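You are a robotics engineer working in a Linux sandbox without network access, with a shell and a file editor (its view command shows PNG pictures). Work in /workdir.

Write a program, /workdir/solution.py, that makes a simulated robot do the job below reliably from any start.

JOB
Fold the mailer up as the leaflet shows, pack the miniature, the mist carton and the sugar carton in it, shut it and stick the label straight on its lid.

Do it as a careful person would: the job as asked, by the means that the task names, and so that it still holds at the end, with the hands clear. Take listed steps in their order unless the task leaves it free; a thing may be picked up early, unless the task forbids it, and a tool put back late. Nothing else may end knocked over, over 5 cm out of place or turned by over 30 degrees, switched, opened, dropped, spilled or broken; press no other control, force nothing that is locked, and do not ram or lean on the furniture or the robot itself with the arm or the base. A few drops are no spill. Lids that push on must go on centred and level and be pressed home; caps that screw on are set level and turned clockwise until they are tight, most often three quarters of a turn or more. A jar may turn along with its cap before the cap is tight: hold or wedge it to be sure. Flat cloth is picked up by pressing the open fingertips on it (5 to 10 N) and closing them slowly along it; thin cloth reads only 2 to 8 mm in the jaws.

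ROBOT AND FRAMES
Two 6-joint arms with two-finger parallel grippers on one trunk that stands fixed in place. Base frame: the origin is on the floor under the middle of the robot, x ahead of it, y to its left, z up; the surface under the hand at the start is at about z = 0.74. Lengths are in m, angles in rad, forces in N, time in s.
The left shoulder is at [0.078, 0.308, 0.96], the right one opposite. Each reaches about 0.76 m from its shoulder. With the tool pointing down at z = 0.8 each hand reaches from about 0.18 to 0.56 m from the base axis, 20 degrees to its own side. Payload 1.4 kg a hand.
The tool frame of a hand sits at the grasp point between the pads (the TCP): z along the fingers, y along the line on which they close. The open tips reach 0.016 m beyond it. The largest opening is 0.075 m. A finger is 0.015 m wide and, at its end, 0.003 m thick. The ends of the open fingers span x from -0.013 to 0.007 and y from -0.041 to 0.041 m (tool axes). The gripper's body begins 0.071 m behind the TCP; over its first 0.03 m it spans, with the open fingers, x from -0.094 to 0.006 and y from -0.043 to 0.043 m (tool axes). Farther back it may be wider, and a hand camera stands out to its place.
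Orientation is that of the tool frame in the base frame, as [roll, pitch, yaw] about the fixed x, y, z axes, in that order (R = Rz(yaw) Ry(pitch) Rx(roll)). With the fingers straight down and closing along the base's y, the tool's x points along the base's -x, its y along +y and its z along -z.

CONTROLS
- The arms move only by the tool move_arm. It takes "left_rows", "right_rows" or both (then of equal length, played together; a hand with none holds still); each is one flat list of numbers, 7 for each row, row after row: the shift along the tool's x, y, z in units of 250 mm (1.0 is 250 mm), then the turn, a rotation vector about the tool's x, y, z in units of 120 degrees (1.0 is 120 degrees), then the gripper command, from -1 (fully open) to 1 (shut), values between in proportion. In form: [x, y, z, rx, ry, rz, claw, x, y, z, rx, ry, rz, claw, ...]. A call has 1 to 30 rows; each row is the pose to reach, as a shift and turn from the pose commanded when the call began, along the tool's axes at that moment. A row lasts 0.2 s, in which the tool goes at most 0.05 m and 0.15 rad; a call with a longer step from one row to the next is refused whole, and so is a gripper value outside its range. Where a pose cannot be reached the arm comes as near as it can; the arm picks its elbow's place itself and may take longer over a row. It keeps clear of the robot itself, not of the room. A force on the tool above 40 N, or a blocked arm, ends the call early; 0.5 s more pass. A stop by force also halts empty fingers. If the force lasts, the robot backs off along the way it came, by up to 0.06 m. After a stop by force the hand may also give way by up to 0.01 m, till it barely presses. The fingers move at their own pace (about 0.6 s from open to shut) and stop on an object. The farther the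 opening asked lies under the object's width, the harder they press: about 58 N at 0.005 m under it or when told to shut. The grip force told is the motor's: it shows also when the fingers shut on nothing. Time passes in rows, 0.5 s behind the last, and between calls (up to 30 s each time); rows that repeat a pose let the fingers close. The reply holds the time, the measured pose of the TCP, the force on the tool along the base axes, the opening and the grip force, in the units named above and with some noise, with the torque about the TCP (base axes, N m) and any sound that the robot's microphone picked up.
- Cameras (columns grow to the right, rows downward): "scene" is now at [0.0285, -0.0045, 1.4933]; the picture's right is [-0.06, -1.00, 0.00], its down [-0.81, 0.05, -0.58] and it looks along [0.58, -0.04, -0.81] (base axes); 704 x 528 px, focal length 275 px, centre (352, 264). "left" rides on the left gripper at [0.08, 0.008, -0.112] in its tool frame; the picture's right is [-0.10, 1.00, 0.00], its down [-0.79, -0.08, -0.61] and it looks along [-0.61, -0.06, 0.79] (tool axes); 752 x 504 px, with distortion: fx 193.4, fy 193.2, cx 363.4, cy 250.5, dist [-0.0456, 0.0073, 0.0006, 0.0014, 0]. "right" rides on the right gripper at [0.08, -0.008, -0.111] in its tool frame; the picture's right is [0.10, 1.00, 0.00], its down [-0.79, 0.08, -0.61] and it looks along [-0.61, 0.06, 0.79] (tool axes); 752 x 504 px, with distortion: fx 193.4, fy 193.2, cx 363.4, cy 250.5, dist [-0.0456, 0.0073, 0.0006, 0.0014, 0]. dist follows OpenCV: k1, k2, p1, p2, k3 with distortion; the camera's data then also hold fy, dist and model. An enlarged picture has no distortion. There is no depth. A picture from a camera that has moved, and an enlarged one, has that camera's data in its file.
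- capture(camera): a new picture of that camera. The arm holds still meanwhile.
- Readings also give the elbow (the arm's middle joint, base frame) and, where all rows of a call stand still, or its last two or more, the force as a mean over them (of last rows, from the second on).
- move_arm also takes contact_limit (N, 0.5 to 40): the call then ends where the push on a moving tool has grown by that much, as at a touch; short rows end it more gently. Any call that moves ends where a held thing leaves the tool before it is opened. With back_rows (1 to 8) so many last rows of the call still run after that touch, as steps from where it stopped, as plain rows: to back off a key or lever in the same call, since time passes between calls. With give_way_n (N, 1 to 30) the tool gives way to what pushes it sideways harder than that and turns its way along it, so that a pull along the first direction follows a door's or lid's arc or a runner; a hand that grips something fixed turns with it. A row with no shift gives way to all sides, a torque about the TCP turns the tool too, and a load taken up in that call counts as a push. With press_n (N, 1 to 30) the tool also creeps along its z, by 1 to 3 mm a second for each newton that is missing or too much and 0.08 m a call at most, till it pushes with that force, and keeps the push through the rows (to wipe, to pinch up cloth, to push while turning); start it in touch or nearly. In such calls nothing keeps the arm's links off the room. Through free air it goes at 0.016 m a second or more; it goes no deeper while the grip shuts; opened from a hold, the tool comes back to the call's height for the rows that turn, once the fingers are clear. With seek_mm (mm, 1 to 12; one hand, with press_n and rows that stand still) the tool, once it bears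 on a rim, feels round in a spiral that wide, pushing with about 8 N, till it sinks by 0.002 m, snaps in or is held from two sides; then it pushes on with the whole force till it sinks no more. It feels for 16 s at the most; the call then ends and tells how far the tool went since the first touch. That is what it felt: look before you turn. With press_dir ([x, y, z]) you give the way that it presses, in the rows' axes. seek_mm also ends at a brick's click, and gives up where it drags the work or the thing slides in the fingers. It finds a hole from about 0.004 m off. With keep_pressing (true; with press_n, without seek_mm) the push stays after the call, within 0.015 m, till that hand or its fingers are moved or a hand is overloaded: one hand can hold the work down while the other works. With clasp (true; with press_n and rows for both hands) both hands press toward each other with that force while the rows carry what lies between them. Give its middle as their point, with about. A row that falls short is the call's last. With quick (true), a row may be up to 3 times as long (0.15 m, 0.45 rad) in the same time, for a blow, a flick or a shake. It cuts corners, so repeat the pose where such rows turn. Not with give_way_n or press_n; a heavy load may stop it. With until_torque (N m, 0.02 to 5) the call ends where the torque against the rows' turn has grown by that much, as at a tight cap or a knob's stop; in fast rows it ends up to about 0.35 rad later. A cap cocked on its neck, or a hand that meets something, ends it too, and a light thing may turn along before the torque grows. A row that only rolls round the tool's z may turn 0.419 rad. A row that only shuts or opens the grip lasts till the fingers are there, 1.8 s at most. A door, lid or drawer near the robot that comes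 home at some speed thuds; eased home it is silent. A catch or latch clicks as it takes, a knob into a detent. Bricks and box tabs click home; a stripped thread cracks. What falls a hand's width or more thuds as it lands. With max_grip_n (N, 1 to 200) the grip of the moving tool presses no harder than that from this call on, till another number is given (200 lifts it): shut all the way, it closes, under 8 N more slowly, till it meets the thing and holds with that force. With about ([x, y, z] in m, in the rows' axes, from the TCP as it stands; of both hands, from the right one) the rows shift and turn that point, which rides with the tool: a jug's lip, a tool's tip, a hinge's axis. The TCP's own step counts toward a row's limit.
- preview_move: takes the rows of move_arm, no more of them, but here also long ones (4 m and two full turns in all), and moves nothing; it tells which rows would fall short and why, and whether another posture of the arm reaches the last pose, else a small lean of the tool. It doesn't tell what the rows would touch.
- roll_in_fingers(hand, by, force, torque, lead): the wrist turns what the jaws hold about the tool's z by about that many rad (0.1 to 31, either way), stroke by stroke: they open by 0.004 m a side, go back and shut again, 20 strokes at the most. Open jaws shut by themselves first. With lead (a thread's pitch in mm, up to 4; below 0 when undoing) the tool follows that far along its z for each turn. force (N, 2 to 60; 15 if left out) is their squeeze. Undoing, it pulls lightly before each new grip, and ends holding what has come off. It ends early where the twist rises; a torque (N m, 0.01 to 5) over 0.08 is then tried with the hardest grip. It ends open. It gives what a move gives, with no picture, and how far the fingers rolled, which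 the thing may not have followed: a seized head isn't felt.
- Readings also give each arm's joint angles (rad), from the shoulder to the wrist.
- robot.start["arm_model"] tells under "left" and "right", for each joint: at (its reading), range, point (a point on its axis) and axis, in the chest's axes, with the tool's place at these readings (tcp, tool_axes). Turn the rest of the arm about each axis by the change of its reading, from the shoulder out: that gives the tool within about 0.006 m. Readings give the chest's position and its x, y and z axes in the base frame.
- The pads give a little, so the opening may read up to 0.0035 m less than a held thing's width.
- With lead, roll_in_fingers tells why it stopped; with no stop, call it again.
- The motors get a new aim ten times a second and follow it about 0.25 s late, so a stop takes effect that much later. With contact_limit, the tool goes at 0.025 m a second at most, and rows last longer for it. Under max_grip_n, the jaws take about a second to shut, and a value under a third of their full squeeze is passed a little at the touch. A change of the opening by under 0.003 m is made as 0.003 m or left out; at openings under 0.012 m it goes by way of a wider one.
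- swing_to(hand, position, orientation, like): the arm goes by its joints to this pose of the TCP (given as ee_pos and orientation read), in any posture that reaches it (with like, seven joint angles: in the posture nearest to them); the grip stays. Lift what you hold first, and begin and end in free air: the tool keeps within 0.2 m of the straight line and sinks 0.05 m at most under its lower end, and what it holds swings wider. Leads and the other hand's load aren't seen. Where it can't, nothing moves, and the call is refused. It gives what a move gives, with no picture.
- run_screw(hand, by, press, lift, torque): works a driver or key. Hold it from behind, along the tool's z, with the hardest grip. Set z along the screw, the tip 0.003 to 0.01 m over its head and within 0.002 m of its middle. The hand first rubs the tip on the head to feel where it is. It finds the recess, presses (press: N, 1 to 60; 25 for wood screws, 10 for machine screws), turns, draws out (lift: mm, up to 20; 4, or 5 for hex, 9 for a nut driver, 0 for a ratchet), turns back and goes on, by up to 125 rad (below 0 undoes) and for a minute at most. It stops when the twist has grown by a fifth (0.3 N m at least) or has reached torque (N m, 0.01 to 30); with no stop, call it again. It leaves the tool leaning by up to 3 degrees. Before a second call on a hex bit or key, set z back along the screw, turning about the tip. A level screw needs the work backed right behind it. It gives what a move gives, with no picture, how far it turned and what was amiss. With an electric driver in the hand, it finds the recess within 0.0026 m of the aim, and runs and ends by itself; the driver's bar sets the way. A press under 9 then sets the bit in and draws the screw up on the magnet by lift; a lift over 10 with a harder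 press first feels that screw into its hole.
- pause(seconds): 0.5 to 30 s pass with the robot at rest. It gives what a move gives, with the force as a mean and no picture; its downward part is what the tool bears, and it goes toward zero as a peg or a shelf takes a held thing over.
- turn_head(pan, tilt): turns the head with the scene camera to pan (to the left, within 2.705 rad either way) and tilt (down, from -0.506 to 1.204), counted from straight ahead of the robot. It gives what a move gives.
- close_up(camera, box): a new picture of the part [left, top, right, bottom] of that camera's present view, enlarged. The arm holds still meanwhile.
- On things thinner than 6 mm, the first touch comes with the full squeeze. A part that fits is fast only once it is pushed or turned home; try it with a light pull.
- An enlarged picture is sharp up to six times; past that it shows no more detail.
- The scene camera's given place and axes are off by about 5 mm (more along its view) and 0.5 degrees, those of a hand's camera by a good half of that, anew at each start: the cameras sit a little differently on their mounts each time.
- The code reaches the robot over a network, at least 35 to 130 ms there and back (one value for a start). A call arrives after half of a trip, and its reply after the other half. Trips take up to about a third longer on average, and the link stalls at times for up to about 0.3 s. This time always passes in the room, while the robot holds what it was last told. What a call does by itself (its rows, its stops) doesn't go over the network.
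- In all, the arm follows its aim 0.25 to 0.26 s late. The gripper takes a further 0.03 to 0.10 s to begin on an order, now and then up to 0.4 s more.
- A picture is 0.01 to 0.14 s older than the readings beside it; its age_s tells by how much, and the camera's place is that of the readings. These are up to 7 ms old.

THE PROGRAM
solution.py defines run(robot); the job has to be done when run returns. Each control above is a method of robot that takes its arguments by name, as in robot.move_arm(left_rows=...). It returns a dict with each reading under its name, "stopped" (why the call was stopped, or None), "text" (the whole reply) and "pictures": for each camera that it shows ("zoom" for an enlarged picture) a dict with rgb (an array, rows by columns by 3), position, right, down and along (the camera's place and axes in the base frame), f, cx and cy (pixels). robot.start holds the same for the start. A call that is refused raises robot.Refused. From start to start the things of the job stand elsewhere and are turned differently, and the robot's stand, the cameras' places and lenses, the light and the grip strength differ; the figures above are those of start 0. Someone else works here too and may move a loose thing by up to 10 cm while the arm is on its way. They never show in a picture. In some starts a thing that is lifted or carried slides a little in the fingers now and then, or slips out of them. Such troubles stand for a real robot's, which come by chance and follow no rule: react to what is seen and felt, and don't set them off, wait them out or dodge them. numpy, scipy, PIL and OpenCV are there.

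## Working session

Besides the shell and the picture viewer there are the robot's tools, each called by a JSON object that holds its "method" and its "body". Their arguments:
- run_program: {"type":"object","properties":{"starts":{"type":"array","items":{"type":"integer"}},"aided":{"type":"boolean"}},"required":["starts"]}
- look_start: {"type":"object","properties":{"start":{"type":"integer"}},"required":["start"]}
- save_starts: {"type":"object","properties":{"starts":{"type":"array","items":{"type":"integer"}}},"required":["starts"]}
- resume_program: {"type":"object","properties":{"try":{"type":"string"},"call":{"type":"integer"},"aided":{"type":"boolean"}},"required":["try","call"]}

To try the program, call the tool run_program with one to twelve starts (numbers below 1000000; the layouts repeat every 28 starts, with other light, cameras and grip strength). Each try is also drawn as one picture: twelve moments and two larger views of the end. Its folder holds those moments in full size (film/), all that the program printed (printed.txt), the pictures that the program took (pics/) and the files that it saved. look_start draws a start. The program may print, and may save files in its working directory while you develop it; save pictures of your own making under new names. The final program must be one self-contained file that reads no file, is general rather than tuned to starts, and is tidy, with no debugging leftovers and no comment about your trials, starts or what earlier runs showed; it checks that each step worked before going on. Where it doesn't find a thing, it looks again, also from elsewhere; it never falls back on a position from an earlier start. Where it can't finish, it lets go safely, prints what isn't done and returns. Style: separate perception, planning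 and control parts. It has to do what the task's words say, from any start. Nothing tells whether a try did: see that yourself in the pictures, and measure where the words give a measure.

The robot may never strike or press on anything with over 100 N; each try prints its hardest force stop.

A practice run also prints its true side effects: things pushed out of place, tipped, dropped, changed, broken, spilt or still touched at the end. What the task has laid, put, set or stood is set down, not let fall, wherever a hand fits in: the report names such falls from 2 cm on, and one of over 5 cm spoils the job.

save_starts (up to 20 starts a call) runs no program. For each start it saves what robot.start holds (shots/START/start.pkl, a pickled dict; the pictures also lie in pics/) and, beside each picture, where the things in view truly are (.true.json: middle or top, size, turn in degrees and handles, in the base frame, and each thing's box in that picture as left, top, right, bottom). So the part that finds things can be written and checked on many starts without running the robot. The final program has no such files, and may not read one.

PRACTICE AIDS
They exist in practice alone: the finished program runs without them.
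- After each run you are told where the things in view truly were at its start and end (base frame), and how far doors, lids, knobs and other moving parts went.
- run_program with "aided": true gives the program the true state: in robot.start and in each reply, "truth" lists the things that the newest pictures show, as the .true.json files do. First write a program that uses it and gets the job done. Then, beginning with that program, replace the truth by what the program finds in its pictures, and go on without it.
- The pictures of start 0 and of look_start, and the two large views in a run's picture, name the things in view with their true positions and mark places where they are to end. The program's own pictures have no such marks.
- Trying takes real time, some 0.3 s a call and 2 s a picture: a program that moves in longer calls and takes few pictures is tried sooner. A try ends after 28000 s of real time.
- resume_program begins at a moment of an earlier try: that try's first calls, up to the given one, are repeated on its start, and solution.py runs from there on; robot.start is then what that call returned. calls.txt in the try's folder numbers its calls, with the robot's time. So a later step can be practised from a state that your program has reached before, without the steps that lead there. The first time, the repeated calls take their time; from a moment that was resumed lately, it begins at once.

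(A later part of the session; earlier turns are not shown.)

```bash
cd /workdir && cat src/60_job.py src/05_model.py dev/dbg.py dev/all.py dev/h4.py dev/mk.sh dev/ed.py dev/o.sh
```

```text
# ----------------------------------------------------------------------------------------------
# The job
# ----------------------------------------------------------------------------------------------

class Step:
    """A part of the job: its motions at the mailer, and the crease angles (least, usual, most) that it has to leave."""

    def __init__(self, name, motions, folds):
        self.name, self.motions, self.folds = name, motions, folds
        self.usual = {panel: usual for panel, (_, usual, _) in folds.items()}

    def done(self, job):
        return all(least <= job.box.angles[panel] <= most for panel, (least, _, most) in self.folds.items())

    def do(self, job):
        self.motions(*job.hands)


class Packing(Step):
    def __init__(self, carton):
        super().__init__('packing the ' + carton, lambda left, right: [lay_in(left, CARTONS[carton], lean, 3) for lean in (0, 38)], {})
        self.carton = carton

    def done(self, job):
        return self.carton in job.packed

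    def do(self, job):
        pack(job, self.carton)


class Labelling(Step):
    def done(self, job):
        return job.labelled

    def do(self, job):
        take_label(job)
        self.motions(*job.hands)
        job.labelled = True


def by_right(motions):
    return lambda left, right: motions(right, left)


EAR, SQUARE = (72, 92, 112), (75, 90, 105)
STEPS = [
    Step('the left back ear', fold_back_ear, {'back earL': EAR}),
    Step('the front wall', fold_front_wall, {'front': (70, 86, 105)}),
    Step('the left front ear', fold_front_ear, {'front earL': EAR}),
    Step('the right back ear', by_right(fold_back_ear), {'back earR': EAR}),
    Step('the right front ear', by_right(fold_front_ear), {'front earR': EAR}),
    Step('the back and left walls', fold_first_side,
         {'back': (70, 85, 105), 'lid': (-60, -25, 90), 'outerL': SQUARE, 'topL': (60, 90, 120), 'innerL': (60, 90, 120)}),
    Step('the right wall', by_right(fold_second_side), {'outerR': SQUARE, 'topR': (60, 90, 120), 'innerR': (60, 90, 120)}),
    *map(Packing, CARTONS),
    Step('the left wing', fold_wing, {'wingL': (85, 100, 125)}),
    Step('the right wing', by_right(fold_wing), {'wingR': (85, 100, 125)}),
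    Step('the tuck flap', by_right(fold_flap), {'flap': (38, 55, 110)}),
    Step('shutting the lid', by_right(shut_lid), {'lid': (82, 90, 100), 'flap': (70, 90, 110)}),
    Labelling('the label', by_right(lay_label), {})]

# From where a hand's camera looks at the blank: place (ahead, outward, up), lean to the side, lean ahead, roll.
STATIONS = [((0, 80, 160), 0, 0, 0), ((30, 60, 130), 10, 0, -70), ((40, 130, 120), 40, 10, -20), ((-40, 140, 110), 45, 30, 50),
            ((-40, 30, 130), 5, 30, 0), ((-20, -20, 130), 20, 10, 70), ((20, -30, 130), 0, 5, 100), ((-20, 110, 120), -15, -10, 40),
            ((-50, 90, 110), 0, 0, -80)]


class Job:
    """What is known of the things on the table, and the way through the steps."""

    def __init__(self, robot):
        self.rig = Rig(robot)
        self.hands = [Hand(self, hand) for hand in HANDS]
        self.box = self.table = self.label = self.held = self.tint = None
        self.tilt = self.skew = 0.
        self.cartons, self.packed, self.labelled = {}, [], False

    @property
    def models(self):
        return {hand: arm.model for hand, arm in self.rig.arms.items()}

    def obstacles(self, hand, without=None, carrying=True):
        points = [self.box.points] + [carton.points for name, carton in self.cartons.items() if name != without]
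        other = np.vstack(self.rig.arms[HANDS[hand == 'left']].parts)
        carries = carrying and self.held and (hand == 'left') == (len(self.packed) < len(CARTONS))
        return Obstacles(self.models[hand], self.table, np.vstack(points), other, self.held.points if carries else np.zeros((0, 3)))

    def look(self, point, size):
        view = self.rig.look(point, size)
        view.balance(self.tint)
        return view

    def survey(self):
        """Find the blank, the label, the table and the cartons, and fit the arms to what their cameras see."""
        rig = self.rig
        rig.move(0.2, **{hand: [parked(hand)] for hand in HANDS})
        rig.take(rig.robot.turn_head(pan=0., tilt=1.1))
        blank, score = search_blank(rig.look())
        if score < 0.3:
            raise Trouble('the blank is not in sight')
        view = rig.look(blank(mm(0, 60, 0)), 0.46)
        blank = fit_blank(view, blank)[0]
        rig.eye_error = fit_camera(view, view.frame, blank, (3, 2), spread=(.005, .01))[0] @ view.frame.inverse()
        self.box = Mailer(blank)
        view = rig.look(vec(0.45, 0, TABLE), 1.05)
        self.tint = table_tint(view)
        view.balance(self.tint)
        self.label = find_label(view)
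        if self.label is None:
            raise Trouble('the label is not in sight')
        self.label = find_label(self.look(self.label.p, 0.22)) or self.label
        self.table = find_table(view, blank, feeder_under(self.label))
        for name in CARTONS:
            self.locate(name)
        for hand in self.hands:
            self.calibrate(hand.within(Frame()))
        self.tilt, self.skew = max(product((40, 33, 26), (22, 11, 0)), key=lambda way: min(
            0.5, *(ease(self.models['right'], aim, self.label, None) for aim in label_stroke(*way))))

    def calibrate(self, hand):
        arm, s, blank = hand.arm, SIDE[hand.name], self.box.frame
        middle = vec(np.clip(blank.p[0], 0.35, 0.40), s * np.clip(s * blank.p[1], -0.04, 0.10), TABLE)
        sights = []
        for place, side, ahead, roll in STATIONS:
            aim = Aim(Frame(middle + mm(*place) * [1, s, 1], rx(-s * side) @ ry(-ahead) @ rz(-s * roll) @ DOWN), OPEN)
            if self.obstacles(hand.name).clearance(aim) < 0.02:
                continue
            hand.reach(aim)
            view, mount = self.rig.hand_view(hand.name)
            edges = sight_blank(view, blank, len(sights) < 2)
            if edges:
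                sights.append((arm.true_q, mount, edges))
                arm.refit(sights)
        hand.park()
        self.note(f'calibrated {hand.name} {[round(float(np.median(np.abs(e.misfit(arm.model.camera(q, m))))), 1) for q, m, e in sights]}')
        if len(sights) < 4:
            raise Trouble(f'the {hand.name} camera does not see the blank')

    def locate(self, name):
        """Find a carton on the table: where it was last seen, or else anywhere."""
        def allowed(point):
            return self.table.inside(point) > 0 and self.table.clearance(point) > 0

        last = [self.cartons[name].frame.p] if name in self.cartons else []
        for middle, size in [(p, 0.26) for p in last] + [(vec(0.45, y, TABLE), 0.55) for y in (0.28, 0.4, 0., -0.3)]:
            view = self.look(middle, size)
            carton = find_carton(view, name, allowed)
            if carton and view.shows(view.project(carton.corners)).all():
                self.cartons[name] = carton
                return carton
        raise Trouble(f'the {name} is not in sight')

    def locate_from_hand(self, name):
        view = self.rig.hand_view('left')[0]
        view.balance(table_tint(view))
        return find_carton(view, name, lambda point: np.linalg.norm(point - self.cartons[name].frame.p) < 0.15)

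    def stand_back(self):
        for hand in self.hands:
            hand.park()

    def let_go(self):
        """Take both hands off whatever they press on or hold."""
        self.rig.brace = None
        for hand in (hand.within(Frame()) for hand in self.hands):
            aim = hand.aim.eased
            loose = aim.opened(min(75., max(1000 * aim.width, 1000 * hand.arm.width + 14)))
            if self.obstacles(hand.name).clearance(loose) < 0.015:
                hand.go(aim, loose, speed=0.06, max_grip_n=200)
                hand.go(*self.obstacles(hand.name).raised(loose, unit(UP - loose.frame.R[:, 2]), 1000 * 0.00005 + loose.tips[2] - TABLE), speed=0.06)
        self.held = None
        self.observe()
        self.stand_back()

    def make_room(self, demands):
        """Bring the mailer to a place that suits the next step, with no carton in the way."""
        for moves in range(10):
            places = plan_places(self.box.frame, demands, 1. + 0.5 * moves)
            self.note('places ' + ' '.join(f'{p.p[0]*1000:.0f},{p.p[1]*1000:.0f},{p.yaw:.0f}:{d.cost(Frame([p.p],[p.R]))[0]:.1f}' for p, d in zip(places, demands)) if len(demands) == len(STEPS) and moves == 0 else None)
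            path = slide_path(self.box, places[0], self.table)
            now = np.vstack([*path(Mailer(Frame(), self.box.angles).points[::2]), places[0](demands[0].footprint)])
            later = np.vstack([now, *(place(step.footprint) for place, step in zip(places, demands))])
            for name in sorted(self.cartons, key=lambda name: np.linalg.norm(self.cartons[name].frame.p - shoulder('left'))):
                if self.cartons[name].distance(now).min() < 0.015:
                    put_aside(self, name, later)
            if np.allclose(places[0].p, self.box.frame.p) and np.allclose(places[0].R, self.box.frame.R):
                return
            slide(self, places[0])
        raise Trouble('the mailer cannot be brought to its place')

    def work(self):
        shapes = [Mailer(Frame())]
        for step in STEPS:
            shapes.append(shapes[-1].folded(**step.usual))
        demands = [Rehearsal(self, step, shape).demands for step, shape in zip(STEPS, shapes)]
        for k, step in enumerate(STEPS):
            if k < self.first: continue  # DEV
            for _ in range(self.tries if k < 5 else 1):
                self.begin(k)  # DEV
                try:
                    self.make_room(demands[k:])
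                    step.do(self)
                    self.box = self.box.folded(**step.usual)
                    self.stand_back()
                    self.observe()
                except Trouble as trouble:
                    print(f'{step.name}: {trouble}')
                    self.let_go()
                self.end(k)  # DEV
                if step.done(self):
                    break
            else:
                raise Trouble(f'{step.name} is not done')


# ----------------------------------------------------------------------------------------------
# The mailer and the hands as shapes
# ----------------------------------------------------------------------------------------------

def mirrored(half):
    return half + [(-x, y) for x, y in half[::-1]]


def panel_table():
    """Each panel's parent, a point of its crease, the way it runs from there, and its outline (mm, lying flat)."""
    table = {
        'floor': (None, (0, 0), (0, 1), mirrored([(93.3, -46.5), (93.3, 46.5)])),
        'front': ('floor', (0, -46.5), (0, -1),
                  mirrored([(3, -102.3), (9, -106.5), (11, -113), (90.5, -113), (90.5, -46.5)])),
        'back': ('floor', (0, 46.5), (0, 1), mirrored([(90.5, 46.5), (90.5, 113.5)])),
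        'lid': ('back', (0, 113.5), (0, 1), mirrored([(82.7, 113.5), (82.7, 203.4)])),
        'flap': ('lid', (0, 203.4), (0, 1), mirrored([(78, 203.4), (78, 241), (76, 250), (71, 258), (63, 263), (54, 265)]))}
    ear = [(90, 50), (128, 50), (132, 54), (132, 95.3), (107, 110.5), (90, 111.5)]
    for side, s in (('L', -1), ('R', 1)):
        for name, parent, crease, outline in (
                ('front ear', 'front', 90, [(x, -y) for x, y in ear[::-1]]),
                ('back ear', 'back', 90, ear),
                ('outer', 'floor', 93.3, [(93.3, -48), (160.4, -48), (160.4, 48), (93.3, 48)]),
                ('top', 'outer' + side, 160.4, [(160.4, -44.3), (167.3, -44.2), (167.3, 44.2), (160.4, 44.3)]),
                ('inner', 'top' + side, 167.3, [(167.3, -44.2), (231.5, -41), (231.5, 41), (167.3, 44.2)]),
                ('wing', 'lid', 82.4, [(82.4, 116), (92, 117), (102, 120.3), (112, 126), (122, 133.8), (131, 142.5),
                                       (139.7, 153.5), (139.7, 176.5), (82.4, 196.5)])):
            table[name + side] = (parent, (s * crease, 0), (s, 0), [(s * x, y) for x, y in outline[::s]])
    return {name: (parent, mm(*crease, 1.5), vec(*way, 0), np.array([(x, y, 1.5) for x, y in outline]) / 1000)
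            for name, (parent, crease, way, outline) in table.items()}


def lattice(low, high, step):
    axes = [np.linspace(a, b, max(2, int(np.ceil((b - a) / step)) + 1) if b > a else 1) for a, b in zip(low, high)]
    return np.stack(np.meshgrid(*axes), -1).reshape(-1, 3)


def filled(polygon, step):
    """Points all over a level polygon."""
    border = np.float32(1000 * polygon[:, :2])
    inside = [p for p in lattice(polygon.min(0), polygon.max(0), step)
              if cv2.pointPolygonTest(border, (1000 * p[0], 1000 * p[1]), True) > -0.1]
    return np.vstack([polygon, inside])


PANELS = panel_table()
PANEL_POINTS = {name: filled(panel[3], 0.009) for name, panel in PANELS.items()}


class Mailer:
    """The floor's frame on the table and how far each crease is folded (degrees)."""

    def __init__(self, frame, angles=None):
        self.frame, self.angles = frame, {name: 0. for name in PANELS if name != 'floor'}
        self.angles.update(angles or {})

    def folded(self, **angles):
        return Mailer(self.frame, {**self.angles, **angles})

    def place(self, name):
        """What carries a panel from the flat blank's axes to where it is."""
        parent, crease, way, _ = PANELS[name]
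        if parent is None:
            return self.frame
        turn = rotv(np.radians(self.angles[name]) * np.cross(way, [0, 0, 1]))
        return self.place(parent) @ Frame(crease - turn @ crease, turn)

    def outline(self, name):
        return self.place(name)(PANELS[name][3])

    @property
    def corners(self):
        return np.vstack([self.outline(name) for name in PANELS])

    @property
    def points(self):
        return np.vstack([self.place(name)(points) for name, points in PANEL_POINTS.items()])


CARTONS = {'miniature': mm(98, 48, 20), 'mist carton': mm(98, 30, 17), 'sugar carton': mm(70, 50, 16)}
LABEL, FEEDER = mm(48, 66, 0), mm(120, 118, 75)


class Block:
    """A box that stands level; its frame lies in the middle of its foot."""

    def __init__(self, frame, size):
        self.frame, self.size = frame, np.array(size, float)

    @property
    def corners(self):
        return self.frame(lattice((-0.5, -0.5, 0), (0.5, 0.5, 1), 1) * self.size)

    @property
    def points(self):
        return self.frame(lattice(self.size * (-0.5, -0.5, 0), self.size * (0.5, 0.5, 1), 0.009))

    def distance(self, points):
        """How far points are from it; negative inside."""
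        beyond = np.abs(self.frame.inverse()(points) - self.size * (0, 0, 0.5)) - self.size / 2
        beyond[..., 2] = points[..., 2] - self.frame.p[2] - self.size[2]
        return np.linalg.norm(np.maximum(beyond, 0), axis=-1) + np.minimum(beyond.max(-1), 0)


def feeder_under(label):
    return Block(label @ Frame(vec(0, 0.05, -FEEDER[2])), FEEDER)


class Table:
    """The table's front and left edges, and what stands on it: the feeder, and the leaflet or the wall behind."""

    ACROSS = np.arange(-0.75, 0.75, 0.005)

    def __init__(self, front, left, far, feeder):
        self.front, self.left, self.feeder = front, left, feeder
        far = np.where(self.ACROSS < left - 0.02, far, np.interp(left - 0.02, self.ACROSS, far))
        self.far = grey_erosion(far, structure=-3 * np.abs(np.arange(-0.1, 0.101, 0.005)))

    def inside(self, points):
        """How far points lie inside the edges."""
        return np.minimum(points[..., 0] - self.front, self.left - points[..., 1])

    def clearance(self, points):
        """How far points are from what stands on the table."""
        behind = np.interp(points[..., 1], self.ACROSS, self.far) + 0.15 * (points[..., 2] - TABLE) - points[..., 0]
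        return np.minimum(behind, self.feeder.distance(points))


# Height over the fingertip, the finger's two edges (tool x) and its thickness there, in mm.
FINGER = np.array([(0, -6, 4, 2.5), (4, -11, 6, 3), (16, -22, 6, 4.5), (28, -34, 6, 6), (48, -58, 6, 14), (60, -78, 6, 19),
                   (68, -98, 6, 22), (86, -98, 6, 22)]) / 1000


@lru_cache(maxsize=None)
def hand_pieces(half_opening):
    """Points on the fingers, the body, the motor, the camera and its stalk in the tool's frame (opening in mm)."""
    finger = []
    for up in np.r_[0:0.03:0.005, 0.03:0.087:0.008]:
        a, b, thick = (np.interp(up, FINGER[:, 0], FINGER[:, k]) for k in (1, 2, 3))
        finger += [(x, half_opening / 1000 + t, TIP - up) for x in np.linspace(a, b, 2 + int((b - a) / 0.014)) for t in (0, thick)]
    motor = [(-0.044 + 0.03 * cos(a), 0.03 * sin(a), z) for a in range(0, 360, 45) for z in np.arange(-0.2, -0.095, 0.02)]
    return [np.array(finger), finger * vec(1, -1, 1), lattice(mm(-94, -43, -100), mm(6, 43, -71), 0.018), np.array(motor),
            lattice(mm(62, -26, -140), mm(104, 26, -100), 0.02), lattice(mm(-15, -8, -140), mm(75, 8, -125), 0.02)]


@lru_cache(maxsize=None)
def hand_hull(half_opening):
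    points = np.vstack(hand_pieces(half_opening))
    return points[ConvexHull(points).vertices]


import pickle, time, traceback
np.set_printoptions(precision=4, suppress=True, linewidth=170)
TRUE_NAME = {'front wall': 'front', 'back wall': 'back', 'lid': 'lid', 'tuck flap': 'flap'}
for _s, _w in (('L', 'left'), ('R', 'right')):
    TRUE_NAME.update({f'{_w} front ear': 'front ear' + _s, f'{_w} back ear': 'back ear' + _s, f'{_w} outer wall': 'outer' + _s, f'{_w} wall top': 'top' + _s,
                      f'{_w} inner wall': 'inner' + _s, f'{_w} lid wing': 'wing' + _s})
SHORT = {n: {'front': 'F', 'back': 'B', 'lid': 'Lid', 'flap': 'Fl'}.get(n) or ''.join(w[0] for w in n[:-1].split()) + n[-1] for n in PANELS}


class Spy:
    """Counts calls and keeps the truth."""
    def __init__(self, robot):
        self.r = robot; self.start = robot.start; self.Refused = robot.Refused; self.n = 0; self.truth = {}
    def __getattr__(self, name):
        def call(**kw):
            rep = getattr(self.r, name)(**kw); self.n += 1
            if rep.get('stopped'): print(f'#{self.n} STOP', rep['stopped'][:110])
            heard = rep.get('text', '').partition('heard')[2].split('\n')[0]
            if heard and not globals().get('Fake'): print(f'#{self.n} heard{heard[:60]}')
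            if rep.get('truth'): self.truth = {t['name'].replace('mailer ', ''): t for t in rep['truth']}
            return rep
        return call


def freeze(o):
    if isinstance(o, dict): return {k: freeze(v) for k, v in o.items()}
    if isinstance(o, (list, tuple)): return type(o)(freeze(v) for v in o)
    if type(o).__name__ in ('Frame', 'Aim', 'Arm', 'ArmModel', 'Mailer', 'Block', 'Table'): return {'__c': type(o).__name__, **freeze(o.__dict__)}
    return o
def thaw(o):
    if isinstance(o, dict):
        d = {k: thaw(v) for k, v in o.items() if k != '__c'}
        if '__c' in o: x = object.__new__(globals()[o['__c']]); x.__dict__.update(d); return x
        return d
    if isinstance(o, (list, tuple)): return type(o)(thaw(v) for v in o)
    return o
def pack_view(v):
    return dict(png=cv2.imencode('.png', v.rgb)[1].tobytes(), position=v.frame.p, right=v.frame.R[:, 0], down=v.frame.R[:, 1], along=v.frame.R[:, 2], f=v.f[0], fy=v.f[1], cx=v.centre[0], cy=v.centre[1], dist=v.dist)


class Dev(Job):
    """Takes the mailer from the truth, and logs."""
    first, last, tries, verbose, C, step = 0, 99, 1, True, None, -1
    def __init__(s, robot):
        spy = Spy(robot); s.log = []; s.shown = {}; s.sticky = {}
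        st = min(map(pickle.loads, STATES), key=lambda st: abs(st['reply']['t'] - robot.start['t']) + 100 * np.abs(vec(*st['reply']['left_ee_pos']) - robot.start['left_ee_pos']).sum()) if 'STATES' in globals() else None
        if st: spy.n, spy.start = st['n'], st['reply']
        Job.__init__(s, spy)
        if st:
            s.rig.__dict__.update(thaw(st['rig'])); s.__dict__.update(thaw(st['job'])); s.hands = [Hand(s, h) for h in HANDS]; s.first = s.step; s.rig.look()
        s.L, s.R = s.hands
    def keep(s):
        st = dict(n=s.rig.robot.n, reply={k: v for k, v in s.rig.reply.items() if k not in ('pictures', 'truth')},
                  rig=freeze({k: v for k, v in s.rig.__dict__.items() if k not in ('robot', 'reply', 'overview')}),
                  job=freeze({k: v for k, v in s.__dict__.items() if k not in ('rig', 'hands', 'L', 'R', 'log', 'demands', 'first', 'last', 'tries', 'verbose')}))
        pickle.dump(st, open(f'state{s.rig.robot.n}.pkl', 'wb'))
    def true_box(s):
        T = s.rig.robot.truth; m = T.get('mailer')
        if m is None: return None, 0, 0
        F = flat(*m['centre'][:2], m['yaw'])
        if s.C is None: s.C = s.box.frame @ F.inverse()
        s.sticky.update({TRUE_NAME[k]: t['now'] for k, t in T.items() if 'now' in t})
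        return Mailer(s.C @ F, s.sticky), m['tilt'], m['centre'][2] - 0.7415
    def shot(s, tag):
        v = s.look(s.box.frame(mm(0, 50, 40)), 0.46); box, tilt, z = s.true_box()
        s.log.append(dict(n=s.rig.robot.n, tag=tag, step=s.step, view=pack_view(v), tint=s.tint, true=freeze(box), tilt=tilt, prior=freeze(s.box), arms=freeze(s.rig.arms), T=s.rig.robot.truth, cartons=freeze(s.cartons), C=freeze(s.C)))
        return box, tilt, z
    def tell(s, box, tilt, z):
        if box is None: return 'no truth'
        d = s.box.frame.inverse() @ box.frame; out = ''
        for n, a in box.angles.items():
            if abs(a - s.shown.get(n, 0)) > 2.5: out += f'{SHORT[n]}={a:.0f} '; s.shown[n] = a
        if np.abs(d.p).max() > 0.0025 or abs(d.yaw) > 1.5 or tilt > 1: out += f'|{d.p[0] * 1000:.0f},{d.p[1] * 1000:.0f},{d.yaw:.0f}' + (f' t{tilt}' if tilt > 1 else '')
        return out
    def now(s, hand):
        a = hand.arm; r = lambda v: ','.join(f'{x:.0f}' for x in v); B = s.box.frame.R.T; m = vec(SIDE[hand.name] * -1, 1, 1)
        return f"{hand.name[0].upper()}(e {r(-m * (B @ a.lag) * 1000)} L {r(m * (B @ a.load))} w{a.width * 1000:.0f})"
    def note(s, tag, *hands):
        if tag is None: return
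        if getattr(s, 'traced', ''): print('   lag/extra', s.traced); s.traced = ''
        if not hands: print(f'#{s.rig.robot.n}', tag)
        elif s.verbose: print(f' {s.rig.robot.n + 1}', tag, *(s.now(h) for h in hands), s.tell(*s.shot(tag)))
    def observe(s, **expected):
        s.box = s.box.folded(**expected)
        box, tilt, z = s.shot('observe'); t = s.tell(box, tilt, z)
        if t: print(f' {s.rig.robot.n} obs', t)
        if box: s.box = box
    def begin(s, k):
        s.step = k
        if k > s.last: raise Trouble('enough')
        s.keep(); print(f'== {k} {STEPS[k].name} state{s.rig.robot.n} t={s.rig.reply["t"]:.0f}')
    def end(s, k): pass
    def trace(s, hand, extra, way): s.traced = getattr(s, 'traced', '') + f' {hand.arm.lag @ way * 1000:.0f}/{extra:.1f}'
    def main(s, body=None):
        try:
            if s.box is None: s.survey(); s.observe()
            (body or s.work)()
        except Trouble as e: print('END:', e)
        except Exception: print(traceback.format_exc())
        s.keep(); print('last state', s.rig.robot.n, 't', s.rig.reply['t'])
        for i in range(0, len(s.log), 50): pickle.dump(s.log[i:i + 50], open(f'log{i:04d}.pkl', 'wb'))


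def WHY(o, *aims):
    for a in aims:
        q, room = o.model.solve(a.frame); body = np.vstack([*o.model.parts(q, a.width)[1:], a.frame(o.cargo)])
        print('   why', a.tips, 'q', q.round(2), 'room %.2f things %.3f table %.3f other %.3f z %.3f plat %.3f' % (room, o.things.query(body)[0].min(), o.table.clearance(body).min(), o.other_arm.query(body)[0].min(), body[:, 2].min() - TABLE, platform_room(body)))


if 'sys' not in globals():
    import builtins
    def print(*a, **k):
        with open('out.txt', 'a') as f: builtins.print(*a, file=f)
        if globals().get('LOUD') or str(a[0]).startswith(('END', 'last', 'Traceback')): builtins.print(*a)


def _park(self, park=Hand.park):
    if self.job.verbose and self.job.step >= 0 and np.linalg.norm(self.arm.aim.tips - self.job.box.frame.p) < 0.3:
        t = self.job.tell(*self.job.shot('park'))
        if t: print(f' {self.rig.robot.n} park', t)
    park(self)
Hand.park = _park

def run(robot):
    j = Dev(robot); j.tries = 2
    j.main()

def trace(j, hand, extra, way):
    j.note(f'{hand.aim.tips[1]*1000:.0f},{hand.aim.tips[2]*1000:.0f} lag {hand.arm.lag @ way * 1000:.0f} extra {extra:.1f} {j.R.arm.force.round()}', hand, j.R)
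Dev.trace = trace
def run(robot):
    j = Dev(robot); j.last = 1
    j.main()
#!/bin/bash
# usage: mk.sh main.py [state.pkl ...]
cd /workdir; cat src/*.py dev/dbg.py $1 > solution.py; shift
if [ -n "$1" ]; then python3 -c "
import sys
print('\nSTATES =', repr([open(f,'rb').read() for f in sys.argv[1:]]))" "$@" >> solution.py; fi
python3 -m py_compile solution.py
def sub(f, a, b):
    f = '/workdir/src/' + f + '.py' if '/' not in f else f
    s = open(f).read(); assert s.count(a) == 1, (f, a, s.count(a)); open(f, 'w').write(s.replace(a, b))
def between(f, a, b, new):
    f = '/workdir/src/' + f + '.py' if '/' not in f else f
    s = open(f).read(); i = s.index(a); k = s.index(b, i) if b else len(s); open(f, 'w').write(s[:i] + new + s[k:])
#!/bin/bash
# usage: o.sh run start firststep [laststep] [width]
e=$(( ${4:-98} + 1 )); echo "--- $2"; sed -n "/^== $3 /,\$p" /workdir/runs/$1_start$2/out.txt | sed "/^== $e /,\$d" | grep -v 'places\|felt' | cut -c1-${5:-170}
```

```bash
cd /workdir && cat src/22_plan.py src/42_cartons.py
```

```text
# ----------------------------------------------------------------------------------------------
# Planning: routes for the hands, places for the mailer and the cartons
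# ----------------------------------------------------------------------------------------------

PLATFORM = vec(0.15, 0.865)   # the front face and the top of what the arms stand on
WEIGHT, DRAG = 10., 4.6        # the push of a hand that drags the mailer: down and along, N
PLACES = flat(*np.array(list(product(np.arange(0.34, 0.49, 0.0125), np.arange(-0.16, 0.17, 0.02), range(-130, -55, 10)))).T)


def parked(hand):
    return Aim(Frame([0.24, 0.52 * SIDE[hand], 1.0], DOWN), OPEN)


def platform_room(points):
    beyond = points[..., [0, 2]] - PLATFORM
    return (np.linalg.norm(np.maximum(beyond, 0), axis=-1) + np.minimum(beyond.max(-1), 0)).min(-1)


def ease(model, aim, frames, table):
    """How much room an arm has for an aim given in these frames: 1 is plenty, 0 is none."""
    hull = hand_hull(round(aim.width * 500))
    rooms = [model.solve(frames @ aim.frame)[1] / 0.15]
    if table:
        rooms.append((table.clearance((frames @ aim.frame)(hull)).min(-1) - 0.006) / 0.025)
    told = aim.frame
    if aim.push.any():
        usual = flat(0.41, 0., -90.) if frames.p.ndim > 1 else frames
        q = inverse(model.hand, usual @ aim.frame)[0]
        told = usual.inverse() @ forward(model.hand, q + levers(model.hand, q) @ usual.R @ aim.push / STIFFNESS)
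        rooms.append(model.solve(frames @ told)[1] / 0.1)
    rooms.append((platform_room((model.foot(model.x).inverse() @ frames @ told)(hull)) - 0.008) / 0.025)
    return np.minimum(np.min(rooms, 0), 1.)


def thinned(aims):
    """Those of the aims that differ enough from each other."""
    kept, marks = [], np.zeros((0, 12))
    for aim in aims:
        mark = np.r_[aim.frame(0.1 * np.eye(3)).ravel(), 0.003 * aim.push]
        if np.all(np.abs(marks - mark).max(1) > 0.012):
            kept, marks = kept + [aim], np.vstack([marks, mark])
    return kept


class Demands:
    """The room that a step takes: the hands' aims and the mailer's shape, in the mailer's frame."""

    def __init__(self, aims, shape, models, table):
        self.aims, self.shape, self.models, self.table = {hand: thinned(aims[hand]) for hand in HANDS}, shape, models, table
        self.corners = shape.corners
        low = [aim.frame(np.vstack(hand_pieces(round(aim.width * 500)))) for hand in HANDS for aim in self.aims[hand]]
        points = np.vstack([shape.points, *low])
        self.footprint = np.unique(np.round(points[points[:, 2] < 0.034] * (100, 100, 0)), axis=0) / 100
        self.costs = self.cost(PLACES)

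    def cost(self, frames):
        least = np.minimum(self.table.clearance(frames(self.corners)).min(1) / 0.02,
                           self.table.inside(frames(self.shape.outline('floor'))).min(1) / 0.025)
        least = np.minimum(least, 1.)
        for hand in HANDS:
            for aim in self.aims[hand]:
                left = least > -0.5
                if left.any():
                    least[left] = np.minimum(least[left], ease(self.models[hand], aim, frames[left], self.table))
        askew = ((frames.p[:, 0] - 0.41) / 0.15) ** 2 + (wrap(frames.yaw + 90) / 70) ** 2
        return 6 * (1 - np.maximum(least, -0.5)) ** 3 + 20 * (least < 0) + askew


def plan_places(here, demands, reluctance):
    """A place for the mailer for each of the coming steps: with room to work, and few moves between them."""
    spots = Frame(np.vstack([PLACES.p, [here.p]]), np.concatenate([PLACES.R, [here.R]]))
    ahead = [np.zeros(len(spots.p))]
    for step in demands[::-1]:
        ahead.insert(0, np.r_[step.costs, step.cost(spots[-1:])] + np.minimum(ahead[0], ahead[0].min() + 1.2))
    places = [here]
    for costs in ahead[:-1]:
        way = np.linalg.norm(spots.p - places[-1].p, axis=1) + np.abs(wrap(spots.yaw - places[-1].yaw)) / 400
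        places.append(spots[np.argmin(costs + (way > 1e-6) * (reluctance if len(places) == 1 else 1.) + 2 * way)])
    return places[1:]


def slide_path(box, target, table):
    """Frames that take the mailer to a place, clear of what stands on the table and never far over its edge."""
    points = Mailer(Frame(), box.angles).points[::4]
    middle, turn = points.mean(0) * (1, 1, 0), wrap(target.yaw - box.frame.yaw)
    first, last = box.frame(middle), target(middle)
    share = np.linspace(0, 1, 4 + int(abs(turn) / 6 + np.linalg.norm(last - first) / 0.02))
    best = (-np.inf, None)
    for bow in [np.zeros(3), *lattice((-0.1, -0.12, 0), (0.1, 0.12, 0), 0.025)]:
        for angle in [turn] + [turn - 360 * np.sign(turn)] * int(abs(turn) > 120):
            x, y, _ = (first + share[:, None] * (last - first) + np.minimum(4 * np.minimum(share, 1 - share), 1)[:, None] * bow).T
            path = flat(x, y, box.frame.yaw + share * angle) @ Frame(-middle)
            room = np.minimum(table.clearance(path(points)).min(1), np.minimum(x - table.front, x - 0.25) - 0.04)
            score = np.mean(np.minimum(room, 0.015) + 3 * np.minimum(room, 0)) - 0.02 * np.linalg.norm(bow) - abs(angle) * 1e-5
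            best = max(best, (score, path), key=lambda pair: pair[0])
    return best[1]


def slide_grip(obstacles, touches, path):
    """An aim for each hand, in the mailer's frame, with which they can drag it farthest; and how far that is."""
    options, models = {hand: [] for hand in HANDS}, {hand: obstacles[hand].model for hand in HANDS}
    for hand in HANDS:
        table = obstacles[hand].table
        for aim in (touch.of(hand) for touch in touches):
            room = np.min([ease(models[hand], aim, path, table), ease(models[hand], aim.shifted(0.025 * UP), path, table),
                           table.inside(path(aim.tips[None]))[:, 0] / 0.04], 0)
            count = np.argmin(np.r_[room > 0.25, False])
            if count > 1 and obstacles[hand].clearance(aim.carried(path[0]).shifted(0.02 * UP)) > 0.011:
                options[hand].append((count + 0.45 * room[:count].min(), aim))

    def merit(pair):
        (a, left), (b, right) = pair
        return min(int(a), int(b)) + (a % 1 + b % 1) + 4 * min(np.linalg.norm(left.tips - right.tips), 0.3)

    for (a, left), (b, right) in sorted(product(*options.values()), key=merit, reverse=True):
        grip, count = {'left': left, 'right': right}, min(int(a), int(b))
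        if np.linalg.norm(left.tips - right.tips) > 0.13:
            bodies = ([np.vstack(models[hand].parts(models[hand].solve(path[k] @ aim.frame)[0], aim.width))
                       for hand, aim in grip.items()] for k in (0, count // 2, count - 1))
            if all(cKDTree(one).query(two, distance_upper_bound=0.1)[0].min() > 0.05 for one, two in bodies):
                return grip, count
    raise Trouble('the hands cannot get at the mailer to move it')


class Obstacles:
    """What one arm, with what it carries, has to keep clear of."""

    def __init__(self, model, table, points, other_arm, cargo=np.zeros((0, 3))):
        self.model, self.table, self.cargo = model, table, cargo
        self.things, self.other_arm = cKDTree(points), cKDTree(other_arm)

    def clearance(self, aim):
        q, room = self.model.solve(aim.frame)
        body = np.vstack([*self.model.parts(q, aim.width)[1:], aim.frame(self.cargo)])
        return min(self.things.query(body, distance_upper_bound=0.03)[0].min() - 0.002, self.table.clearance(body).min(),
                   self.other_arm.query(body, distance_upper_bound=0.06)[0].min() - 0.02, body[:, 2].min() - TABLE,
                   platform_room(body) - 0.005, 20 * room)

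    def raised(self, aim, way, height):
        """The straight way out of an aim till the fingertips are that high, as far as the arm reaches."""
        line = [aim]
        for distance in steps(0, max(0., TABLE + height - aim.tips[2]) / max(way[2], 0.5), 0.025):
            if self.model.solve(aim.shifted(distance * way).frame)[1] < 0.04:
                break
            line.append(aim.shifted(distance * way))
        return line

    def swing(self, first, last):
        """The way between two aims on which the joints turn evenly."""
        a, b = (self.model.solve(aim.frame)[0] for aim in (first, last))
        return [Aim(self.model.tool(a + s * (b - a)), first.width + s * (last.width - first.width))
                for s in steps(0, 1, 0.085 / max(np.abs(b - a).max(), 0.085))]

    def route(self, start, target):
        """Aims that lead from one to another without a touch."""
        ends = [(aim.tips, self.clearance(aim)) for aim in (start, target)]

        def spare(aim):
            return self.clearance(aim) - min(0.022, *(room + 0.25 * np.linalg.norm(aim.tips - tips) - 0.004 for tips, room in ends))

        best = (-0.014, None)
        detours = [[]] + [[Aim(Frame([x, y * SIDE[self.model.hand], z], DOWN), start.width)]
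                          for x, y, z in ((0.3, 0.3, 0.93), (0.27, 0.2, 0.97), (0.24, 0.5, 0.97))]
        for detour, height, upright in product(detours, (0, 0.05, 0.09, 0.13, 0.18, 0.24), (True, False)):
            out, into = (self.raised(aim, UP if upright else -aim.frame.R[:, 2], height) for aim in (start, target))
            stops = [out[-1], *detour, into[-1]]
            path = out[1:] + sum(map(self.swing, stops, stops[1:]), []) + into[-2::-1]
            worst = 0.
            for aim in path:
                worst = min(worst, spare(aim))
                if worst <= best[0]:
                    break
            if worst == 0:
                return path
            best = max(best, (worst, path), key=lambda pair: pair[0])
        if best[1] is None:
            if globals().get('WHY'): WHY(self, start, target)  # DEV
            raise Trouble(f'the {self.model.hand} hand finds no free way')
        return best[1]


def jaw_room(size):
    return min(75., 1000 * size[1] + 24)


def choose_grasp(obstacles, carton, leans=(0, 10, 20, 30, 38)):
    """The carton's frame, turned the way the hand takes it, and the hand's lean; or None."""
    best = (0., None)
    for lean, flip in product(leans, (0, 180)):
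        frame = carton.frame @ Frame(R=rz(flip))
        aims = [round_carton(carton.size, lean, jaw_room(carton.size), up) for up in (0, 45)]
        room = min(ease(obstacles.model, aim, frame, obstacles.table) for aim in aims)
        if room > 0.2:
            room = min(room, 0.6, obstacles.clearance(aims[0].carried(frame)) / 0.006)
            best = max(best, (room - lean / 300, (frame, lean)), key=lambda pair: pair[0])
    return best[1]


def free_spot(obstacles, carton, lean, busy):
    """Where a carton, held with that lean, can be set down away from the busy part of the table; or None."""
    table, model = obstacles.table, obstacles.model
    spots = flat(*np.array(list(product(np.arange(0.2, 0.6, 0.015), np.arange(0.1, 0.66, 0.015), range(0, 360, 30)))).T)
    outline = lattice(carton.size * (-0.5, -0.5, 0), carton.size * (0.5, 0.5, 0), 0.025)
    spots = spots[np.minimum(table.inside(spots(outline)) - 0.008, table.clearance(spots(outline)) - 0.02).min(1) > 0]
    for aim in (round_carton(carton.size, angle, jaw_room(carton.size), up) for angle in {0, lean} for up in (0, 45)):
        spots = spots[ease(model, aim, spots, table) > 0.35]
    apart = cKDTree(busy[:, :2]).query(spots(outline)[..., :2], distance_upper_bound=0.045)[0].min(1)
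    way = np.linalg.norm(spots.p - carton.frame.p, axis=1) + np.abs(wrap(spots.yaw - carton.frame.yaw)) / 2000
    for k in np.argsort(0.04 * way - np.minimum(apart, 0.04))[:40]:
        if apart[k] > 0.02 and obstacles.clearance(round_carton(carton.size, lean, jaw_room(carton.size)).carried(spots[k])) > 0.004:
            return spots[k]
    return None


# ----------------------------------------------------------------------------------------------
# Control: the cartons and the label
# ----------------------------------------------------------------------------------------------

CARTON_GRIP = 6.   # N
CARRY_HEIGHT = 45.


def drag_nearer(job, name):
    """Draw a carton that lies too far off toward the left shoulder with a fingertip."""
    carton, hand = job.cartons[name], job.hands[0]
    way = shoulder('left') - carton.frame.p
    hand = hand.within(Frame(carton.frame.p, rz(np.degrees(np.arctan2(way[1], way[0])))))
    touch = pose((0, 0, 1000 * carton.size[2]), (35, 0), 180)
    hand.reach(touch.shifted(0.025 * UP))
    hand.go(touch, touch.pushing(-3 * UP), speed=0.04)
    hand.go(touch.shifted(0.06 * OUT).pushing(OUT - 3 * UP), speed=0.06)
    hand.lift_off()


def take_carton(job, name):
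    """Pick a carton up with the left hand; gives the hand's lean."""
    hand = job.hands[0]
    for _ in range(6):
        hand.park()
        carton = job.locate(name)
        grasp = choose_grasp(job.obstacles('left', without=name), carton)
        if grasp is None:
            drag_nearer(job, name)
            continue
        frame, lean = grasp
        size, room, width = carton.size, jaw_room(carton.size), 1000 * carton.size[1]
        hand.within(frame).reach(round_carton(size, lean, room, 35))
        seen = job.locate_from_hand(name)
        job.note(f'take {name} lean {lean} ' + ('unseen' if seen is None else str(np.round(frame.inverse()(seen.frame.p) * 1000))))
        if seen is None or np.linalg.norm(seen.frame.p - frame.p) > 0.02:
            continue
        taker = hand.within(Frame(seen.frame.p, rz(frame.yaw + wrap(seen.frame.yaw - frame.yaw, 180))))
        taker.go(round_carton(size, lean, room, 18), speed=0.08)
        taker.settle()
        taker.go(round_carton(size, lean, room), speed=0.06)
        taker.go(round_carton(size, lean, width + 4), *[round_carton(size, lean, width - 16)] * 3, speed=0.06, max_grip_n=CARTON_GRIP)
        if abs(1000 * hand.arm.width - width + 1) < 5:
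            taker.go(round_carton(size, lean, width - 16, CARRY_HEIGHT - 10), speed=0.08)
        if abs(1000 * hand.arm.width - width + 1) < 5:
            job.held = Block(round_carton(size, lean, 0).frame.inverse(), size)
            del job.cartons[name]
            return lean
        taker.go(taker.aim.opened(room), round_carton(size, lean, room, 35), speed=0.08)
    raise Trouble(f'the {name} cannot be picked up')


def set_down(hand, size, lean, base, room):
    """Lower the held carton onto what lies under it, and let go."""
    width = 1000 * size[1]
    hand.settle()
    hand.go(round_carton(size, lean, width - 16, base + 3), speed=0.05)
    hand.go(*[round_carton(size, lean, room, base + 3)] * 2, speed=0.05)


def put_aside(job, name, busy):
    lean, hand = take_carton(job, name), job.hands[0]
    size = job.held.size
    carton = Block(flat(*hand.arm.aim.tips[:2], (hand.arm.aim.frame @ job.held.frame).yaw), size)
    others = [other.points for other in job.cartons.values()]
    spot = free_spot(job.obstacles('left', carrying=False), carton, lean, np.vstack([busy, *others]))
    hand = hand.within(spot or carton.frame)
    hand.reach(round_carton(size, lean, 1000 * size[1] - 16, CARRY_HEIGHT - 10))
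    set_down(hand, size, lean, 0, jaw_room(size))
    job.held, job.cartons[name] = None, Block(hand.frame, size)
    hand.go(round_carton(size, lean, jaw_room(size), 35))
    hand.park()
    job.note(f'aside {name} {hand.frame.p.round(3)} {hand.frame.yaw:.0f}')
    if spot is None:
        raise Trouble(f'there is no room for the {name}')


def lay_in(hand, size, lean, base):
    """Carry the held carton over the left wall and lay it in the middle, at that height (mm)."""
    width = 1000 * size[1]
    over = round_carton(size, lean, width - 16, 82)
    hand.reach(round_carton(size, lean, width - 16, CARRY_HEIGHT).shifted(mm(185, -12, 0)))
    hand.go(over.shifted(mm(170, -12, 0)), over.shifted(mm(60, -6, 0)), over.shifted(mm(0, 2, 0)), speed=0.15)
    hand.job.note('over', hand)
    set_down(hand, size, lean, base, width + 6)
    hand.job.note('open', hand)
    out = round_carton(size, lean, width + 6, 85)
    hand.go(out, speed=0.08)
    hand.go(out.shifted(mm(60, -10, 0)), out.shifted(mm(150, -30, 20)), speed=0.15)


def pack(job, name):
    hand = job.hands[0]
    lean = take_carton(job, name)
    lay_in(hand, job.held.size, lean, 3 + sum(1000 * CARTONS[other][2] for other in job.packed))
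    job.held = None
    job.packed.append(name)


LABEL_OUT = 54.5   # how far the held label stands out from the fingertips, mm


def label_stroke(tilt, skew):
    """In the label's frame: down before its free end, under it, up, shut and off the feeder."""
    return [at_label(y, z, tilt, width, skew) for y, z, width in (
        (-40, 20, 30), (-37, -8.4, 30), (-26, -8.4, 30), (-24.5, 0, 20), (-20.3, 7, 8), (-20.3, 7, 0), (-20.3, 7, 0), (-20.3, 40, 0), (-25, 70, 0))]


def take_label(job):
    hand, stroke = job.hands[1], label_stroke(job.tilt, job.skew)
    hand = hand.within(job.label)
    hand.reach(stroke[0].shifted(0.025 * UP))
    hand.go(*stroke[:2], speed=0.1)
    hand.settle()
    hand.go(*stroke[2:-1], speed=0.03, max_grip_n=200)
    hand.go(stroke[-1], speed=0.05)
    job.held = Block(Frame(vec(0, 0, TIP)), mm(66, 4, LABEL_OUT))


def lay_label(hand, helper):
    """Touch the lid with the label's far end, lay it down from there, hold it with the other hand and press it all over."""
    def laying(angle, width=0., back=0.):
        return at_label(34 - LABEL_OUT * cos(angle) - back, 69.5 + LABEL_OUT * sin(angle), 62, width, hand.job.skew)

    hand.hover(laying(28).shifted(0.03 * UP))
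    hand.go(laying(28).shifted(0.012 * UP), speed=0.05)
    hand.settle()
    hand.go(*map(laying, (28, 20, 12, 7)), speed=0.03)
    hand.job.held = None
    helper.reach(on_shut_lid(60, 22, 40))
    helper.go(on_shut_lid(0, 22, 15))
    helper.go(on_shut_lid(0, 22), on_shut_lid(0, 22, 0, 4), speed=0.04)
    hand.go(laying(7, 10), laying(6, 10, 25), speed=0.03)
    hand.go(laying(6, 10, 25).shifted(mm(60, 0, 50)))
    hand.park()
    helper.go(on_shut_lid(0, 22, 8), speed=0.05)
    helper.go(*(on_shut_lid(x, y, *touch) for y, x in product((22, 0, -22), (0, 15, -15)) for touch in ((8, 0), (0, 0), (0, 4), (8, 0))), speed=0.06)
    helper.lift_off()
```

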